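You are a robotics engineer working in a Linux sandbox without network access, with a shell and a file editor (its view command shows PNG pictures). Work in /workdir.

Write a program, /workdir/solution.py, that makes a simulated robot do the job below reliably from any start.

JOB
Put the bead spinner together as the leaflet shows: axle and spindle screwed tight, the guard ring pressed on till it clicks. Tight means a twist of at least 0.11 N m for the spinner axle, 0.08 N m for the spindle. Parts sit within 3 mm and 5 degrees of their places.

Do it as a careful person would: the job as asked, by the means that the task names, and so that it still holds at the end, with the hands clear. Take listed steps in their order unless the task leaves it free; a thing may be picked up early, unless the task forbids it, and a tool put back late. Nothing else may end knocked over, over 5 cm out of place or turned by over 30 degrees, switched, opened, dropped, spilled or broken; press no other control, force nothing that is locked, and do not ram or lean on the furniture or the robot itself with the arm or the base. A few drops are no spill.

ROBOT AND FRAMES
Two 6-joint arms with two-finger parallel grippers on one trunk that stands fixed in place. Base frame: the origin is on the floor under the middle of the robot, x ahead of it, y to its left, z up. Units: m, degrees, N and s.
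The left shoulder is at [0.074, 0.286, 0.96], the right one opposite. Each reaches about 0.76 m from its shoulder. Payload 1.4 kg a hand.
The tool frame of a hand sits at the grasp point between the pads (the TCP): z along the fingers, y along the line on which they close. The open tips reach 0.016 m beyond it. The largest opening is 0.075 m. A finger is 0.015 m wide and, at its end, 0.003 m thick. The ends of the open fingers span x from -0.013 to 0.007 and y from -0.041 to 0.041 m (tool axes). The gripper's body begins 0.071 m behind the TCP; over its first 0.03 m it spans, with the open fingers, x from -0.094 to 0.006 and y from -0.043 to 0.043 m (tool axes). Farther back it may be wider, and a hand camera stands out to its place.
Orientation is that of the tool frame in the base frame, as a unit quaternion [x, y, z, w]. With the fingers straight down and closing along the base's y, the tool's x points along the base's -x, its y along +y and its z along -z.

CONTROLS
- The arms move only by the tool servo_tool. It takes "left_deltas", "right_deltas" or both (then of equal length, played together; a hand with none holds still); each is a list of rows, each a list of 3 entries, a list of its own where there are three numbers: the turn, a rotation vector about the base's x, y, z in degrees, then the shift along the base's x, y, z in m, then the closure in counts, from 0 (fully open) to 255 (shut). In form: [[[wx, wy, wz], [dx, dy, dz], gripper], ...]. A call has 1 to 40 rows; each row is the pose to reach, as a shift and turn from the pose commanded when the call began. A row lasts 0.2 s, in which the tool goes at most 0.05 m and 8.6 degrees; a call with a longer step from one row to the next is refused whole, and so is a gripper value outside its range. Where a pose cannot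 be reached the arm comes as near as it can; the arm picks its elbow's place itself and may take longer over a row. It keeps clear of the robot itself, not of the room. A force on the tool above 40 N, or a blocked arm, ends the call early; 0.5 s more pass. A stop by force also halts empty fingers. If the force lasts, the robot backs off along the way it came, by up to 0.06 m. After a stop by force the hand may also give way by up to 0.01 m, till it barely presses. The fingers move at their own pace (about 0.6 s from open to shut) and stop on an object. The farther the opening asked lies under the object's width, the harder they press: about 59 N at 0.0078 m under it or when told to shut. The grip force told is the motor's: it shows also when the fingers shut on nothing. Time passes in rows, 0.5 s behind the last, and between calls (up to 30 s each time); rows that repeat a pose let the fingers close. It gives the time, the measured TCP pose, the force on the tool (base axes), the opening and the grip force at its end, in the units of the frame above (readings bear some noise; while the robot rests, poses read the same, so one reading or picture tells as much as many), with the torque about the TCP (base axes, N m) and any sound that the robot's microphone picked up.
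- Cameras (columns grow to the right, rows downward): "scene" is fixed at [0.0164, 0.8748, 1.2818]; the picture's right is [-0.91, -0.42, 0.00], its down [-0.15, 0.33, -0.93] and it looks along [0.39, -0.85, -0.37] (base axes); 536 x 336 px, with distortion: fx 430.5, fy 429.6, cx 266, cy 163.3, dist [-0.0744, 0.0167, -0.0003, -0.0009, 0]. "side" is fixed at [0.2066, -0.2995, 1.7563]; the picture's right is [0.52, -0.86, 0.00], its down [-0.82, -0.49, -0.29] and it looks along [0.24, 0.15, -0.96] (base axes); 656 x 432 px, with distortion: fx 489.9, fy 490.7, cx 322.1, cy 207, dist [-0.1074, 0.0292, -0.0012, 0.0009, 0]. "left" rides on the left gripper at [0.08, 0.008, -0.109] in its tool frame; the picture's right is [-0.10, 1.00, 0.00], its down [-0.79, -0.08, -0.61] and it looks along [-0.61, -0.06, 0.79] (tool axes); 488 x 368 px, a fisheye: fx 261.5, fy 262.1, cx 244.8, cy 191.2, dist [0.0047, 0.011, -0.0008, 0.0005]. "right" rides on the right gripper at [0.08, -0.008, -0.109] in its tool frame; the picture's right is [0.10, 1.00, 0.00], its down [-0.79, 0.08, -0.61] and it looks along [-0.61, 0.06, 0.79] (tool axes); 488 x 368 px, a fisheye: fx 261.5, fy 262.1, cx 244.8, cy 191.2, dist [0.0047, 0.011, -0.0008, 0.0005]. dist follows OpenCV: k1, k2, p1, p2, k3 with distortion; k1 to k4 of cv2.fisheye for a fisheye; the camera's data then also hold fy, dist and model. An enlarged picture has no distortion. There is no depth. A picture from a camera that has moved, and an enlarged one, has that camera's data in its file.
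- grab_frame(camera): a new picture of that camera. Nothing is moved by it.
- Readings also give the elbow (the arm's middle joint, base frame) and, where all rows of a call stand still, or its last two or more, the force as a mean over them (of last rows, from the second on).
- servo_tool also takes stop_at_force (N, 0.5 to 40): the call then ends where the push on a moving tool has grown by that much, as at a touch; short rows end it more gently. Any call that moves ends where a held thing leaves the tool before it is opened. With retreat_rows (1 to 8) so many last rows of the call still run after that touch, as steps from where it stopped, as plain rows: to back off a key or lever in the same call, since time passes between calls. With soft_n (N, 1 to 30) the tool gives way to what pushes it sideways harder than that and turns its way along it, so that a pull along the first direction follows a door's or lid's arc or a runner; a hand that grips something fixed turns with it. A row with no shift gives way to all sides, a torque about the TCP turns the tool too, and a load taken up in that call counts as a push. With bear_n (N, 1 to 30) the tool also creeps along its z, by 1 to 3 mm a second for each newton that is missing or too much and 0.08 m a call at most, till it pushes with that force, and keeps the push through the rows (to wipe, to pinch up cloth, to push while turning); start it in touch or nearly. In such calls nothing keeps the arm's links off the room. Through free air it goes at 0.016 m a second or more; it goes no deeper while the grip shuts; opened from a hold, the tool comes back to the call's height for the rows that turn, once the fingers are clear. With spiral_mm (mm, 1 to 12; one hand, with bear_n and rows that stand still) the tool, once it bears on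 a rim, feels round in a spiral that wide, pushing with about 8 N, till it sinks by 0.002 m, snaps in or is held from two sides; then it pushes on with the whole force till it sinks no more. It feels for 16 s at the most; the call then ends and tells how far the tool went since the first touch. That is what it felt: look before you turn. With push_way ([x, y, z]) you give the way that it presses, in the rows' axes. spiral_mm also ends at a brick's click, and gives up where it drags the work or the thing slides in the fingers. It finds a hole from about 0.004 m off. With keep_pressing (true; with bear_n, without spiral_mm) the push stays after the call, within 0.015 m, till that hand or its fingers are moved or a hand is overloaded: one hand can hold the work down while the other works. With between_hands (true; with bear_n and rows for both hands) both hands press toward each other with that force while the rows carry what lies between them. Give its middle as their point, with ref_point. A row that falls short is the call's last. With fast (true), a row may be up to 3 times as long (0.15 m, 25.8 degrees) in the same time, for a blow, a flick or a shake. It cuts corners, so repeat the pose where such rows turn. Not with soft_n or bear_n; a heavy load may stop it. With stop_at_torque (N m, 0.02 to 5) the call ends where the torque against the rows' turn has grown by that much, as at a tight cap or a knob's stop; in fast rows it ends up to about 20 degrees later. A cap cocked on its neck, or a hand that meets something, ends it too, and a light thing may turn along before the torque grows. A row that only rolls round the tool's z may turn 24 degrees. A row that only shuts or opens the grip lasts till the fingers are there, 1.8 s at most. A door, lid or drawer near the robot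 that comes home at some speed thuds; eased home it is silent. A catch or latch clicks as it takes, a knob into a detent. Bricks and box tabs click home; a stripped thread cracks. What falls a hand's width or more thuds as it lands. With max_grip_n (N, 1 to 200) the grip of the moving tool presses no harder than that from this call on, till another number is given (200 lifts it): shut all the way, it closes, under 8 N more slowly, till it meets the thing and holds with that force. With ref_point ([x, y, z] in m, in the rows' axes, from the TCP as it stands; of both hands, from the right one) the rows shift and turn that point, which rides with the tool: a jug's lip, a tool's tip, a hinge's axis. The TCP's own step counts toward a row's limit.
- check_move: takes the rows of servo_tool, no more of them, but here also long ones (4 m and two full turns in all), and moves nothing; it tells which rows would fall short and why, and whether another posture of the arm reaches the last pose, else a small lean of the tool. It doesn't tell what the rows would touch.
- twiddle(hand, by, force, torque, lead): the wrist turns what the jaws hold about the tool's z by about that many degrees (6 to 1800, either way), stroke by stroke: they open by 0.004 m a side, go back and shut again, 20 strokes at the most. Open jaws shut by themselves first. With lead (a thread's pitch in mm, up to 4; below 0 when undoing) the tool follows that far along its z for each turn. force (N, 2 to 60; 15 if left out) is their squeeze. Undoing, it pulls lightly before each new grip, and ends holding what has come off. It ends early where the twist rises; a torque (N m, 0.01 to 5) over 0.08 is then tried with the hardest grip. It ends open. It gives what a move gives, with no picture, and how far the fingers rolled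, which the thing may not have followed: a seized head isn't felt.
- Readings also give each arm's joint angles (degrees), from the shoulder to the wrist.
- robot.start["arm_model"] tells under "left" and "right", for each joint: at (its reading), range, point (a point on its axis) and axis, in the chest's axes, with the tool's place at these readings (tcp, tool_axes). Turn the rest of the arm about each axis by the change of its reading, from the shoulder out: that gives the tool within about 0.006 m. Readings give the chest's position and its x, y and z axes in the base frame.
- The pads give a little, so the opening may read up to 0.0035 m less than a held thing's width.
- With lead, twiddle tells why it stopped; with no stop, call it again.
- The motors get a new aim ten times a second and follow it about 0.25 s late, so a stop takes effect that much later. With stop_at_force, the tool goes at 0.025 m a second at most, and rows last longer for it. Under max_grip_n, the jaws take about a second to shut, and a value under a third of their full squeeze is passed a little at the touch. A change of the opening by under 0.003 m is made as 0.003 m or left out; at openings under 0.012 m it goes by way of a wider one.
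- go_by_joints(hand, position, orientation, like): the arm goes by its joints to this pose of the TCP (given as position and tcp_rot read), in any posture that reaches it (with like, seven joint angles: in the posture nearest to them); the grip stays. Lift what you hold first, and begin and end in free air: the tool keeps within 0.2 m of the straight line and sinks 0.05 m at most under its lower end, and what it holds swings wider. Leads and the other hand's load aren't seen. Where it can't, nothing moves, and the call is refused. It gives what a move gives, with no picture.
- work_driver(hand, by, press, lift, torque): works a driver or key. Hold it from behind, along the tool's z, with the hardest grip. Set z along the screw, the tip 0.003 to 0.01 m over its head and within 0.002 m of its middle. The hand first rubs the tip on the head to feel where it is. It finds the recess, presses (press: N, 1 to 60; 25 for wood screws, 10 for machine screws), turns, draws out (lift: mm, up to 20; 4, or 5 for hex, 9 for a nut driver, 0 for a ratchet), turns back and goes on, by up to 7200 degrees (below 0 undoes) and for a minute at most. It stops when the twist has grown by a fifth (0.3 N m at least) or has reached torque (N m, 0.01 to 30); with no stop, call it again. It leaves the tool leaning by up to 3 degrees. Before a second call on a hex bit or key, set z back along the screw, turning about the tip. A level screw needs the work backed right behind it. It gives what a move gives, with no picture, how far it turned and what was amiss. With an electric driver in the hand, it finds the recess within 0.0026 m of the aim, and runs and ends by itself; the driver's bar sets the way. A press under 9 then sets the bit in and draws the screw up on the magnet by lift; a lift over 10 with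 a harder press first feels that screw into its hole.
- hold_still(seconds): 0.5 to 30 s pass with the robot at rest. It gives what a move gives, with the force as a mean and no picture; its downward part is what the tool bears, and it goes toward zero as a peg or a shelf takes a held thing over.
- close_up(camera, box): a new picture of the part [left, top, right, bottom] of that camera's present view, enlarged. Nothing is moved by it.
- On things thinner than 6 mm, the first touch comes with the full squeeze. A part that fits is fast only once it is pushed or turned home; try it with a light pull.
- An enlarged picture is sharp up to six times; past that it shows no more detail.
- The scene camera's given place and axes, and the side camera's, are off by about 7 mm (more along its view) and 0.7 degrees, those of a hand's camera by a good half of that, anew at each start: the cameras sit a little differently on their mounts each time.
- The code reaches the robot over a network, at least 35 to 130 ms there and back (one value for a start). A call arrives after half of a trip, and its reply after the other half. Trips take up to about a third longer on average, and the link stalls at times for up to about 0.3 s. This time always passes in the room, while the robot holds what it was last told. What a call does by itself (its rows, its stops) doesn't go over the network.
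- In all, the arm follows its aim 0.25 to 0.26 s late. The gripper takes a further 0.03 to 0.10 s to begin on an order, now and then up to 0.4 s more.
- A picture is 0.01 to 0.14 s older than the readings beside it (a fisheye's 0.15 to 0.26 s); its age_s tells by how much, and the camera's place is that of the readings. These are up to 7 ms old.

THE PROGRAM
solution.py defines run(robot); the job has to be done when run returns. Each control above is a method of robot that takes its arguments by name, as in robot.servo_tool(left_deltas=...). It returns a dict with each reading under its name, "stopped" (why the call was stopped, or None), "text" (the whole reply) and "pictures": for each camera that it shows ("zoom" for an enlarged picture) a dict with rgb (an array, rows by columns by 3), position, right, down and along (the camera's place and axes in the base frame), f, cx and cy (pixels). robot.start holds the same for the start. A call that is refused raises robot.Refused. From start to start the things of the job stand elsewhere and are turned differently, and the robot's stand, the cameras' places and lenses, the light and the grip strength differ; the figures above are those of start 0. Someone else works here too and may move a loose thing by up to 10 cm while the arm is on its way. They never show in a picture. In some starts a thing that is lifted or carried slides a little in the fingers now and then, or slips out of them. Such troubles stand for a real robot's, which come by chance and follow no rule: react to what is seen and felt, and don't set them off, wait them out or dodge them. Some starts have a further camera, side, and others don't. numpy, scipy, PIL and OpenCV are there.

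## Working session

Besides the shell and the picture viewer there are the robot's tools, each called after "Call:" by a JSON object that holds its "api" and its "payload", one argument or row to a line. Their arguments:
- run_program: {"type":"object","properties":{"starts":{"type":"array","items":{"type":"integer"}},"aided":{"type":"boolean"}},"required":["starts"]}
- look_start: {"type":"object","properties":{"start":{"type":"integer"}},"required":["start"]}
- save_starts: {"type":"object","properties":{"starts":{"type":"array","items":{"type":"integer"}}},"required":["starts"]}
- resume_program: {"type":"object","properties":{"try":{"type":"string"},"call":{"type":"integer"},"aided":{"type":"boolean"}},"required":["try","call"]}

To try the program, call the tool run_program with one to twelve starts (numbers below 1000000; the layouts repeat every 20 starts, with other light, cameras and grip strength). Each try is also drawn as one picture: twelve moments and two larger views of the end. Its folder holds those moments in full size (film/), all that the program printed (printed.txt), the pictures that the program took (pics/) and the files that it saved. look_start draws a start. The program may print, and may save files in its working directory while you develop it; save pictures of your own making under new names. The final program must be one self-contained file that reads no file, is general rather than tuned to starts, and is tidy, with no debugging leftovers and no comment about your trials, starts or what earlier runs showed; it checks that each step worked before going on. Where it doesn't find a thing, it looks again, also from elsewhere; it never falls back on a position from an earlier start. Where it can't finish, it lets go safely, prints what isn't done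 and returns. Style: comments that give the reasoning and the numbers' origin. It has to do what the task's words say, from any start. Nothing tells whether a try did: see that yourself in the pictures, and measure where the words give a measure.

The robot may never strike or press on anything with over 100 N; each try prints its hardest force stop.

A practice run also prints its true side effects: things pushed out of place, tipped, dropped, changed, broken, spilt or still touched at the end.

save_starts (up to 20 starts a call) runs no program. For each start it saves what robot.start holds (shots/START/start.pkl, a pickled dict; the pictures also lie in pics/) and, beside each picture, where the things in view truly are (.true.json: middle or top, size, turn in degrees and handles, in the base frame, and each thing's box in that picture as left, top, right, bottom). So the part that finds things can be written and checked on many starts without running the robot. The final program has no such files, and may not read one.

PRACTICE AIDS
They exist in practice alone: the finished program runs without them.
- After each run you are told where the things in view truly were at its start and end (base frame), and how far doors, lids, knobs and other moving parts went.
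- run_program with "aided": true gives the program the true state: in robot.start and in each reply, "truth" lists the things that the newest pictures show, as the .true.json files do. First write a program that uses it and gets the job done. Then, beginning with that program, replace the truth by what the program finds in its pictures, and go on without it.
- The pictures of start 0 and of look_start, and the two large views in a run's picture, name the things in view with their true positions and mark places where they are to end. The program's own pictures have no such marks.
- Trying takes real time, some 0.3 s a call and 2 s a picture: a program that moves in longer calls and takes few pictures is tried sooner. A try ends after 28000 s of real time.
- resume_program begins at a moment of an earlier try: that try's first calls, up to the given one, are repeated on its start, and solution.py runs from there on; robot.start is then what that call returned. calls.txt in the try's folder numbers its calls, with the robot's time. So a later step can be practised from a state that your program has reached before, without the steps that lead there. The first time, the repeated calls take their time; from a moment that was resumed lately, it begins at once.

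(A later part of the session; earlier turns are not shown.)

```bash
cd /workdir; ls; ls src dev runs; cat src/a_geometry.py
```

```text
dev
mont.py
pics
runs
shots
show.py
solution.py
src
start0
tr.py
v
dev:
base.py
cal.py
cal2.py
dbg.py
e1.py
e2.py
e3.py
e4.py
e5.py
fing.py
fit.py
kin.py
prof.py
reach.py
t.py

runs:
002_start0
003_start0
004_start10
004_start16
005_start10
006_start0
007_start4

src:
a_geometry.py
b_vision.py
import itertools

import cv2
import numpy as np
from scipy.spatial.transform import Rotation

MM = 0.001
TABLE = 0.74                      # height of the table top
X, Y, Z = np.eye(3)


class Trouble(Exception):
    """A step could not be done or did not pass its check."""


# ---------------------------------------------------------------- poses

def unit(v):
    return v / (np.linalg.norm(v, axis=-1, keepdims=True) + 1e-12)


def ramp(x, low, high):
    return np.clip((x - low) / (high - low), 0, 1)


def wrap(degrees):
    return (degrees + 180) % 360 - 180


def rot(axis, degrees):
    x, y, z = unit(np.asarray(axis, float))
    k = np.array([[0, -z, y], [z, 0, -x], [-y, x, 0]])
    a = np.radians(degrees)
    return np.eye(3) + np.sin(a) * k + (1 - np.cos(a)) * k @ k


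def rot_by(vector):
    """The turn of a rotation vector in degrees."""
    return rot(vector, np.linalg.norm(vector))


def turn_of(r):
    """The rotation vector, in degrees, of a turn."""
    return Rotation.from_matrix(r).as_rotvec(degrees=True)


def swing(a, b):
    """The least turn that takes direction a to direction b."""
    axis = np.cross(a, b)
    return rot(axis + 1e-9 * X, np.degrees(np.arctan2(np.linalg.norm(axis), np.dot(a, b))))


def angle(a, b):
    return np.degrees(np.arccos(np.clip(unit(a) @ unit(b), -1, 1)))


def bearing_of(v):
    return np.degrees(np.arctan2(v[1], v[0]))


def pose(p=(0, 0, 0), r=np.eye(3)):
    t = np.eye(4)
    t[:3, :3], t[:3, 3] = r, p
    return t


def inv(t):
    return pose(-t[:3, :3].T @ t[:3, 3], t[:3, :3].T)


def carry(t, points):
    return np.asarray(points) @ t[:3, :3].T + t[:3, 3]


def shifted(t, by):
    return pose(t[:3, 3] + by, t[:3, :3])


def raised(t, height):
    return shifted(t, height * Z)


def turned(t, r, about):
    return pose(about + r @ (t[:3, 3] - about), r @ t[:3, :3])


def difference(a, b):
    """Shift (m) and turn (degrees) from pose a to pose b."""
    return np.r_[b[:3, 3] - a[:3, 3], turn_of(b[:3, :3] @ a[:3, :3].T)]


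def moved(t, d):
    return pose(t[:3, 3] + d[:3], rot_by(d[3:]) @ t[:3, :3])


def leaning(heading, lean):
    """Tool axes with the closing line level. The fingers lean from straight down toward the
    heading; the camera is behind them and gets lower as the lean grows."""
    return rot(Z, heading) @ rot(Y, -lean) @ np.diag([-1.0, 1.0, -1.0])


# ---------------------------------------------------------------- the arms

# Link lengths and joint ranges as robot.start["arm_model"] gives them, without its fixed joint.
ARM_BASE = {"left": np.array([0.06, 0.3, 0.96]), "right": np.array([0.06, -0.3, 0.96])}
ARM_SIGN = {"left": -1, "right": 1}
SHOULDER, UPPER_ARM, FOREARM, WRIST_LINK = 0.02, 0.264, np.array([0.245, 0, 0.06]), 0.074
WRIST_TO_TCP = np.array([0.044, 0, 0.1663])
# The elbow's own range begins at 2; near there the arm is straight and cannot be steered.
JOINT_RANGE = np.array([[-148, 173], [-88, 118], [20, 175], [-88, 88], [2, 178], [-118, 118]])


def joints_for(side, t):
    """Joint angles for a tool pose, or None where it is beyond the arm's length."""
    s, r = ARM_SIGN[side], t[:3, :3]
    wrist = t[:3, 3] - r @ WRIST_TO_TCP - ARM_BASE[side]
    yaw = bearing_of(wrist)
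    r = rot(Z, -yaw) @ r
    across = np.degrees(np.arcsin(np.clip(r[1, 2], -1, 1)))
    pitch = np.arctan2(-r[0, 2], -r[2, 2])
    roll = bearing_of((rot(Y, np.degrees(pitch)) @ rot(X, across) @ leaning(0, 0)).T @ r[:, 0])
    out = np.hypot(*wrist[:2]) - SHOULDER + WRIST_LINK * np.sin(pitch)
    up = wrist[2] + WRIST_LINK * np.cos(pitch)
    span, fore = np.hypot(out, up), np.linalg.norm(FOREARM)
    if not 0.1 < span < UPPER_ARM + fore:
        return None
    shoulder = np.degrees(np.arctan2(out, up) - np.arccos(
        (UPPER_ARM ** 2 + span ** 2 - fore ** 2) / (2 * UPPER_ARM * span)))
    elbow = np.degrees(np.arctan2(FOREARM[2], FOREARM[0]) + np.arccos(
        (span ** 2 - UPPER_ARM ** 2 - fore ** 2) / (2 * UPPER_ARM * fore)))
    return np.array([s * yaw, shoulder, elbow, np.degrees(pitch) + 180 - shoulder - elbow,
                     90 - s * across, s * roll])


def chain(side, q):
    """The tool pose at these joint angles, and the places of elbow and the two wrist joints."""
    s = ARM_SIGN[side]
    yaw, pitch = rot(Z, s * q[0]), rot(Y, q[1] + q[2] + q[3] - 180)
    links = np.cumsum([SHOULDER * X + rot(Y, q[1]) @ (UPPER_ARM * Z),
                       rot(Y, q[1] + q[2] - 90) @ FOREARM, pitch @ (-WRIST_LINK * Z)], axis=0)
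    links = links @ yaw.T + ARM_BASE[side]
    r = yaw @ pitch @ rot(X, s * (90 - q[4])) @ leaning(0, 0) @ rot(Z, s * q[5])
    return pose(links[2] + r @ WRIST_TO_TCP, r), links


def joint_room(side, t):
    """Degrees left to the nearest joint limit at a tool pose; below 0 it is out of reach."""
    q = joints_for(side, t)
    return -90.0 if q is None else min((q - JOINT_RANGE[:, 0]).min(), (JOINT_RANGE[:, 1] - q).min())


# The finger plate in the tool frame: one edge is straight along z, the other sweeps back
# toward the gripper's body. Its back thickens from the thin end to the root.
TIP, FINGER_EDGE = 0.016, 0.007
FINGER_Z = np.array([-0.062, -0.048, -0.040, -0.022, TIP])
FINGER_SWEEP = np.array([-0.097, -0.097, -0.065, -0.040, -0.006])
FINGER_BACK = np.array([0.030, 0.024, 0.020, 0.011, 0.003])
WIDEST = 0.075


def in_gripper(p, opening, margin):
    """Whether points (tool frame) lie in the fingers or the body, grown by the margin."""
    x, y, z = p[..., 0], np.abs(p[..., 1]) - opening / 2, p[..., 2]
    finger = ((z < TIP + margin) & (x < FINGER_EDGE + margin) & (y > -margin)
              & (x > np.interp(z - margin, FINGER_Z, FINGER_SWEEP))
              & (y < np.interp(z, FINGER_Z, FINGER_BACK) + margin))
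    return np.where(z > FINGER_Z[0], finger, (x < FINGER_EDGE + margin) & (y < 0.04))
```

```bash
cd /workdir; cat src/b_vision.py; cat dev/base.py
```

```text
# ---------------------------------------------------------------- pictures

# Colours are told by log(red / green) and log(blue / green), counted from the table's green.
# That takes out shade, exposure and each camera's cast. Given: the middle and the spread.
COLOURS = {"table": (0.0, 0.0, 0.08, 0.10), "grey": (0.24, 0.10, 0.11, 0.14),
           "dark wood": (0.60, -0.10, 0.17, 0.20), "pale wood": (0.50, -0.27, 0.13, 0.19),
           "brass": (0.50, -1.10, 0.22, 0.45), "red": (1.35, 0.05, 0.35, 0.25),
           "purple": (0.70, 0.85, 0.25, 0.35), "teal": (-1.15, -0.03, 0.50, 0.22)}


def likeness(features, colour):
    a, b, spread_a, spread_b = COLOURS[colour]
    d = ((features[..., 0] - a) / spread_a) ** 2 + ((features[..., 1] - b) / spread_b) ** 2
    return 1 / (1 + (d / 2.5) ** 2)


def chroma(rgb):
    """The two colour ratios and, weighted low because shadows change it, the brightness."""
    log = np.log(rgb + 4)
    return np.dstack([log[..., 0] - log[..., 1], log[..., 2] - log[..., 1], 0.25 * log.mean(2)])


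def table_tint(rgb):
    c = chroma(cv2.GaussianBlur(rgb.astype(np.float32), (0, 0), 1))
    green = (c[..., 0] < -0.06) & (c[..., 0] > -0.5) & (rgb[..., 1] > 50)
    return np.float32([*np.median(c[green][:, :2], axis=0), 0])


def sample(image, uv):
    """Values at pixel places of shape (rows, columns, 2)."""
    return cv2.remap(image, uv.astype(np.float32), None, cv2.INTER_LINEAR,
                     borderMode=cv2.BORDER_REPLICATE)


def camera_pose(picture):
    axes = np.c_[picture["right"], picture["down"], picture["along"]]
    return pose(picture["position"], Rotation.from_matrix(axes).as_matrix())


def to_pixels(lens, p):
    """Pixels of points in the camera's frame, for a fisheye picture or an enlarged one."""
    if lens.get("model") == "fisheye":
        r = np.hypot(p[..., 0], p[..., 1]) + 1e-12
        t = np.arctan2(r, p[..., 2])
        scale = t * np.polyval([*lens["dist"][::-1], 1], t * t) / r
    else:
        scale = 1 / np.maximum(p[..., 2], 1e-3)
    return (p[..., :2] * (scale[..., None] * [lens["f"], lens.get("fy", lens["f"])])
            + [lens["cx"], lens["cy"]])


class View:
    """A hand camera's picture, with where camera and fingers were."""

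    def __init__(self, picture, tint, tool, mount, opening):
        self.lens, self.tool, self.mount, self.opening = picture, tool, mount, opening
        self.rgb = cv2.GaussianBlur(picture["rgb"].astype(np.float32), (0, 0), 0.7)
        self.features = chroma(self.rgb) - tint
        self.size = np.array(self.rgb.shape[1::-1])

    @property
    def camera(self):
        return self.tool @ self.mount

    def pixels(self, points):
        return to_pixels(self.lens, carry(inv(self.camera), points))

    def pixel_size(self, point):
        return np.linalg.norm(point - self.camera[:3, 3]) / self.lens["f"]

    def shows(self, points, margin=1 * MM):
        """Whether points are in the picture and not behind the hand's own fingers."""
        uv = self.pixels(points)
        inside = ((uv > 3) & (uv < self.size - 4)).all(-1)
        eye = self.mount[:3, 3]
        rays = carry(inv(self.tool), points) - eye
        length = np.linalg.norm(rays, axis=-1, keepdims=True)
        steps = np.minimum(np.arange(0.08, 0.2, 2 * MM), length - 2 * margin)
        walk = eye + unit(rays)[:, None] * steps[..., None]
        return inside & ~in_gripper(walk, self.opening, margin).any(1)


# ---------------------------------------------------------------- shapes and their outlines

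def circle(centre, radius, step):
    """Points of a level circle, the way along it and the way outward."""
    a = np.linspace(0, 2 * np.pi, max(12, int(2 * np.pi * radius / step)), endpoint=False)
    out = np.c_[np.cos(a), np.sin(a), 0 * a]
    return centre + radius * out, np.cross(Z, out), out


def line(a, b, out, step):
    n = max(1, round(np.linalg.norm(b - a) / step))
    s = (np.arange(n)[:, None] + 0.5) / n
    return a + s * (b - a), np.tile(unit(b - a), (n, 1)), np.tile(out, (n, 1))


def joined(pieces):
    """One list of points, ways along, ways out and colours from such pieces."""
    return (*(np.vstack([piece[k] for piece in pieces]) for k in range(3)),
            np.concatenate([[piece[3]] * len(piece[0]) for piece in pieces]))


class Lathe:
    """A turned part. Its section is a list of (radius, height, colour of the face that follows)
    in mm, running anticlockwise. Marks are circles (radius, height, +1 if the named colour lies
    inside, colour) where the colour changes on an upper face."""

    def __init__(self, section, marks=()):
        self.section = np.array([row[:2] for row in section]) * MM
        self.colours = [row[2] for row in section]
        self.marks = marks
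        self.radius, self.height = self.section.max(0)
        self.middle = self.height / 2 * Z
        self.size = np.hypot(2 * self.radius, self.height)
        self.solid = np.zeros((1100, 600), np.uint8)     # the section in cells of 0.1 mm
        cv2.fillPoly(self.solid, [np.int32(np.round(self.section * 1e4)) + [0, 1]], 1)

    def holds(self, p):
        r = np.clip(np.hypot(p[..., 0], p[..., 1]) * 1e4 + 0.5, 0, 599).astype(int)
        return self.solid[np.clip(p[..., 2] * 1e4 + 1.5, 0, 1099).astype(int), r] > 0

    def hides(self, points, eye):
        steps = np.arange(0, self.size, 0.7 * MM)[:, None]
        return self.holds(points[:, None] + unit(eye - points)[:, None] * steps).any(1)

    def outline(self, eye, step):
        """The edges at which the part hides what is behind it, seen from the eye."""
        ends = np.roll(self.section, -1, axis=0)
        normals = unit((ends - self.section)[:, ::-1] * [1, -1])
        reach, side = np.hypot(*eye[:2]), np.arctan2(eye[1], eye[0])
        pieces = []
        for i, ((r, z), (r2, z2), (nr, nz)) in enumerate(zip(self.section, ends, normals)):
            if r > 0 and np.cross(np.r_[normals[i - 1], 0], [nr, nz, 0])[2] > 0.01:
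                p, along, out = circle(z * Z, r, step)
                before, after = (n[0] * out + n[1] * Z for n in normals[[i - 1, i]])
                facing = [((eye - p) * n).sum(1) > 0 for n in (before, after)]
                for k in (0, 1):
                    edge = facing[k] & ~facing[1 - k]
                    pieces.append((p[edge], along[edge], unit(before + after)[edge],
                                   self.colours[i - 1 + k]))
            grazing = nr * r - nz * (eye[2] - z)
            if nr > 0 and abs(grazing) < nr * reach:
                for a in side + np.array([-1, 1]) * np.arccos(grazing / (nr * reach)):
                    out = np.array([np.cos(a), np.sin(a), 0])
                    pieces.append((*line(r * out + z * Z, r2 * out + z2 * Z, nr * out + nz * Z,
                                         step), self.colours[i]))
        for r, z, way, colour in self.marks:
            p, along, out = circle(z * MM * Z, r * MM, step)
            pieces.append((p, along, way * out + Z * 1e-3 * unit(eye - p), colour))
        p, along, out, colours = joined([piece for piece in pieces if len(piece[0])])
        seen = ~self.hides(p + 0.3 * MM * out + 0.5 * MM * unit(eye - p), eye)
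        return p[seen], along[seen], out[seen], colours[seen]


class Block:
    """A board that stands on z = 0. Marks are circles (x, y, radius, way, colour) on its top."""

    def __init__(self, size, colour, marks=()):
        self.half, self.colour, self.marks = np.array(size) * MM / 2, colour, marks
        self.height, self.middle = 2 * self.half[2], self.half[2] * Z
        self.size = 2 * np.linalg.norm(self.half)

    def outline(self, eye, step):
        pieces = []
        for a, b, c in ((0, 1, 2), (1, 2, 0), (2, 0, 1)):
            for sb, sc in itertools.product((-1, 1), repeat=2):
                out = sb * np.eye(3)[b] + sc * np.eye(3)[c]
                facing = (eye - self.middle) * out > self.half
                if facing[b] != facing[c]:
                    mid, run = self.middle + out * self.half, self.half * np.eye(3)[a]
                    pieces.append((*line(mid - run, mid + run, out, step), self.colour))
        for x, y, r, way, colour in self.marks:
            p, along, out = circle(np.array([x * MM, y * MM, self.height]), r * MM, step)
            pieces.append((p, along, way * out, colour))
        return joined(pieces)


# ---------------------------------------------------------------- fitting a shape to a picture

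class Fit:
    """The pose at which a shape's outline lies on the edges of a picture.

    It begins at a guess. Shift (m) and turn (degrees) tell how far off the guess may be along
    and about the given axes. Support is the share of the outline that met an edge."""

    def __init__(self, view, shape, guess, shift, turn, axes=np.eye(3), covers=()):
        self.view, self.shape, self.guess, self.covers = view, shape, guess, covers
        self.pose, self.support, self.count = guess, 0.0, 0
        spread = np.r_[np.broadcast_to(shift, 3), np.broadcast_to(turn, 3)]
        both = np.kron(np.eye(2), axes)
        self.prior = both @ np.diag(spread ** -2.0) @ both.T
        pixel = view.pixel_size(carry(guess, shape.middle))
        self.step = max(4 * pixel, shape.size / 70)
        reach = np.clip(2 * spread[:3].max() / pixel, 6, 120)
        self.slide(reach, pixel)
        span = np.clip(max(reach / 4, np.radians(spread[3:].max()) * shape.size / 2 / pixel), 5, 24)
        for span in (span, span, span * 0.6, span * 0.4, 4, 3, 3):
            self.refine(max(3, int(span)))

    def outline(self):
        """The visible outline: points, their pixels, outward normals there, and colours."""
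        eye, r = self.view.camera[:3, 3], self.pose[:3, :3]
        p, along, out, colours = self.shape.outline(carry(inv(self.pose), eye), self.step)
        p = carry(self.pose, p)
        seen = self.view.shows(p)
        for shape, place in self.covers:
            seen &= ~shape.hides(carry(inv(place), p), carry(inv(place), eye))
        p, along, out = p[seen], along[seen] @ r.T, out[seen] @ r.T
        uv = self.view.pixels(p)
        normal = unit(self.view.pixels(p + 1e-5 * along) - uv)[:, ::-1] * [1, -1]
        normal *= np.sign(((self.view.pixels(p + 1e-5 * out) - uv) * normal).sum(1))[:, None]
        return p, uv, normal, colours[seen]

    def contrast(self, uv, normal, colours, gap):
        """How well places look like an edge that has the part's colour on its inner side."""
        inner = sample(self.view.features, uv - gap * normal[:, None])
        strength = np.linalg.norm(inner - sample(self.view.features, uv + gap * normal[:, None]),
                                  axis=2)
        for colour in set(colours):
            strength[colours == colour] *= likeness(inner[colours == colour], colour)
        return strength

    def slide(self, reach, pixel):
        """Try the outline all over the part of the picture where it may be."""
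        p, uv, normal, colours = self.outline()
        if len(p) < 8:
            return
        pitch = max(1.5, reach / 20)
        line_of = np.arange(-reach, reach + 0.1, pitch)
        shifts = np.stack(np.meshgrid(line_of, line_of), -1).reshape(-1, 2)
        score = np.minimum(self.contrast(uv[:, None] + shifts, normal, colours, pitch + 1), 0.4)
        score = score.mean(0) * (1 - 0.2 * (shifts ** 2).sum(1) / reach ** 2)
        middle = p.mean(0)
        ray = unit(middle - self.view.camera[:3, 3])
        across = unit(np.array([np.cross(ray, v) for v in self.view.camera[:3, :2].T]))
        jacobian = (self.view.pixels(middle + pixel * across) - self.view.pixels(middle)) / pixel
        self.pose = shifted(self.pose, np.linalg.solve(jacobian.T, shifts[score.argmax()]) @ across)

    def edges(self, uv, normal, colours, span):
        """For each outline point, the distance along its normal to the best edge, if any."""
        s = np.arange(-span, span + 0.1, 0.5)
        strength = self.contrast(uv[:, None] + normal[:, None] * s[:, None], normal, colours, 2)
        best = (strength * (1 - 0.4 * (s / span) ** 2)).argmax(1)
        # Ratios of colours pull an edge toward its darker side, so it is placed by the plain values.
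        s = s[best, None] + np.arange(-2.5, 2.6, 0.5)
        at = uv[:, None] + normal[:, None] * s[..., None]
        slope = ((sample(self.view.rgb, at + 0.75 * normal[:, None])
                  - sample(self.view.rgb, at - 0.75 * normal[:, None])) ** 2).sum(2) ** 2 + 1e-9
        return (slope * s).sum(1) / slope.sum(1), strength[np.arange(len(uv)), best] > 0.06

    def refine(self, span):
        p, uv, normal, colours = self.outline()
        self.count, self.support = len(p), 0.0
        if len(p) < 8:
            return
        gap, found = self.edges(uv, normal, colours, span)
        slope = np.stack([((self.view.pixels(p + 1e-5 * e) - uv) * normal).sum(1) * 1e5
                          for e in np.eye(3)], 1)
        slope = np.c_[slope, np.cross(p - self.pose[:3, 3], slope) * np.pi / 180]
        off, step = difference(self.guess, self.pose), np.zeros(6)
        for scale in (span, span / 2, span / 4, span / 5, span / 6):
            # Neighbouring points share their errors: the outline counts as 60 measurements.
            weight = found / (1 + ((gap - slope @ step) / scale) ** 2) ** 2 * 60 / max(60, len(p))
            self.information = slope.T @ (weight[:, None] * slope) * 4
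            step = np.linalg.solve(self.information + self.prior,
                                   slope.T @ (weight * gap) * 4 - self.prior @ off)
        self.pose = moved(self.pose, step)
        self.support = np.mean(found & (np.abs(gap - slope @ step) < 1.3))
import numpy as np, pickle, os, time
from scipy.spatial.transform import Rotation as Rot
np.set_printoptions(precision=4,suppress=True,linewidth=160)
DOWN=np.diag([-1.,1.,-1.])
def rz(a): return Rot.from_euler('z',a,degrees=True).as_matrix()
def ry(a): return Rot.from_euler('y',a,degrees=True).as_matrix()
def rx(a): return Rot.from_euler('x',a,degrees=True).as_matrix()
class Bot:
    def __init__(s,robot):
        s.r=robot; s.last=robot.start; s.grip={'left':0,'right':0}; s.log=[]
    def pose(s,h):
        return np.array(s.last[h+'_position']),Rot.from_quat(s.last[h+'_tcp_rot']).as_matrix()
    def call(s,name,**k):
        r=getattr(s.r,name)(**k)
        if 'left_position' in r or 'right_position' in r: s.last={**s.last,**r}
        return r
    def rel(s,h,d,w=(0,0,0),step=0.03,astep=7,hold=0,**k):
        d=np.array(d,float);w=np.array(w,float)
        n=int(max(1,np.ceil(np.linalg.norm(d)/step),np.ceil(np.linalg.norm(w)/astep)))
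        rows=[[list(w*i/n),list(d*i/n),s.grip[h]] for i in range(1,n+1)]
        rows+= [rows[-1]]*hold
        return s.call('servo_tool',**{h+'_deltas':rows},**k)
    def goto(s,h,p,R,it=1,**k):
        for i in range(it):
            p0,R0=s.pose(h)
            r=s.rel(h,np.array(p)-p0,Rot.from_matrix(R@R0.T).as_rotvec(degrees=True),**k)
        return r
    def err(s,h,p,R):
        p0,R0=s.pose(h)
        return (p0-np.array(p))*1000,Rot.from_matrix(R0@R.T).as_rotvec(degrees=True)
    def snap(s,cam,box=None,tag=''):
        r=s.r.grab_frame(camera=cam) if box is None else s.r.close_up(camera=cam,box=[int(b) for b in box])
        pic=list(r['pictures'].values())[0]
        s.log.append(dict(tag=tag,cam=cam,pic=pic,state={k:v for k,v in s.last.items() if k not in('pictures','text')},truth=r.get('truth')))
        return pic
    def save(s,name='log.pkl'):
        pickle.dump(s.log,open(name,'wb'))

import cv2
BASE={'left':np.array([0.06,0.3]),'right':np.array([0.06,-0.3])}
LIM=np.array([[-148,173],[-88,118],[2,175],[-88,88],[2,178],[-118,118.]])
def ik(h,p,R):
    W=np.array(p)-R@[0.044,0,0.1663]
    d=W[:2]-BASE[h]; psi=np.degrees(np.arctan2(d[1],d[0]))
    A=rz(-psi)@R; z=A[:,2]
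    lat=np.degrees(np.arcsin(np.clip(z[1],-1,1))); pitch=np.degrees(np.arctan2(-z[0],-z[2]))
    B=(ry(pitch)@rx(lat)@DOWN).T@A
    roll=np.degrees(np.arctan2(B[1,0],B[0,0]))
    r=np.hypot(*d)-0.02+0.074*np.sin(np.radians(pitch)); zz=W[2]-0.96+0.074*np.cos(np.radians(pitch))
    L1,L2=0.264,np.hypot(.245,.06); D=np.hypot(r,zz)
    if D>L1+L2-1e-6: return None
    a=np.degrees(np.arccos(np.clip((L1*L1+D*D-L2*L2)/(2*L1*D),-1,1))); e=np.degrees(np.arccos(np.clip((D*D-L1*L1-L2*L2)/(2*L1*L2),-1,1)))
    q2=np.degrees(np.arctan2(r,zz))-a; q4=e+np.degrees(np.arctan2(.06,.245)); q5=pitch+180-q2-q4
    s=1 if h=='right' else -1
    return np.array([s*psi,q2,q4,q5,90-s*lat,s*roll])
def margin(h,p,R):
    q=ik(h,p,R)
    return -99 if q is None else float(np.minimum(q-LIM[:,0],LIM[:,1]-q).min())
def camR(pic): return np.c_[pic['right'],pic['down'],pic['along']]
def proj_c(pic,X):
    X=np.atleast_2d(X); f=pic['f']; fy=pic.get('fy',f); m=pic.get('model')
    if m=='fisheye':
        r=np.hypot(X[:,0],X[:,1])+1e-12; t=np.arctan2(r,X[:,2]); k=pic['dist']
        s=t*(1+k[0]*t**2+k[1]*t**4+k[2]*t**6+k[3]*t**8)/r; x,y=X[:,0]*s,X[:,1]*s
    else:
        x,y=X[:,0]/X[:,2],X[:,1]/X[:,2]
        if m=='radial':
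            k1,k2,p1,p2,k3=pic['dist']; r2=x*x+y*y; s=1+k1*r2+k2*r2**2+k3*r2**3
            x,y=x*s+2*p1*x*y+p2*(r2+2*x*x),y*s+p1*(r2+2*y*y)+2*p2*x*y
    return np.c_[f*x+pic['cx'],fy*y+pic['cy']]
def proj(pic,X): return proj_c(pic,(np.atleast_2d(X)-pic['position'])@camR(pic))
def truth(r,name): return [t for t in r['truth'] if t['name']==name]
def zoom_at(b,cam,X,half,tag=''):
    pic=dict(b.r.start['pictures'][cam])
    if cam in BASE:
        s=b.r.start; p0=np.array(s[cam+'_position']);R0=Rot.from_quat(s[cam+'_tcp_rot']).as_matrix(); p,R=b.pose(cam)
        pic['position']=p+R@R0.T@(pic['position']-p0)
        for k in('right','down','along'): pic[k]=R@R0.T@pic[k]
    u,v=proj(pic,X)[0]; H,W=pic['rgb'].shape[:2]
    box=[max(0,u-half),max(0,v-half),min(W,u+half),min(H,v+half)]
    return b.snap(cam,box,tag)
def fk(h,q):
    s=1 if h=='right' else -1
    pitch=q[1]+q[2]+q[3]-180
    W=np.array([0.02,0,0.96])+ry(q[1])@[0,0,.264]+ry(q[1]+q[2]-90)@[.245,0,.06]+ry(pitch)@[0,0,-.074]
    R=rz(s*q[0])@ry(pitch)@rx(s*(90-q[4]))@DOWN@rz(s*q[5])
    return np.r_[BASE[h],0]+rz(s*q[0])@W+R@[0.044,0,0.1663],R
def lean(az,th): return rz(az)@ry(-th)@DOWN
```

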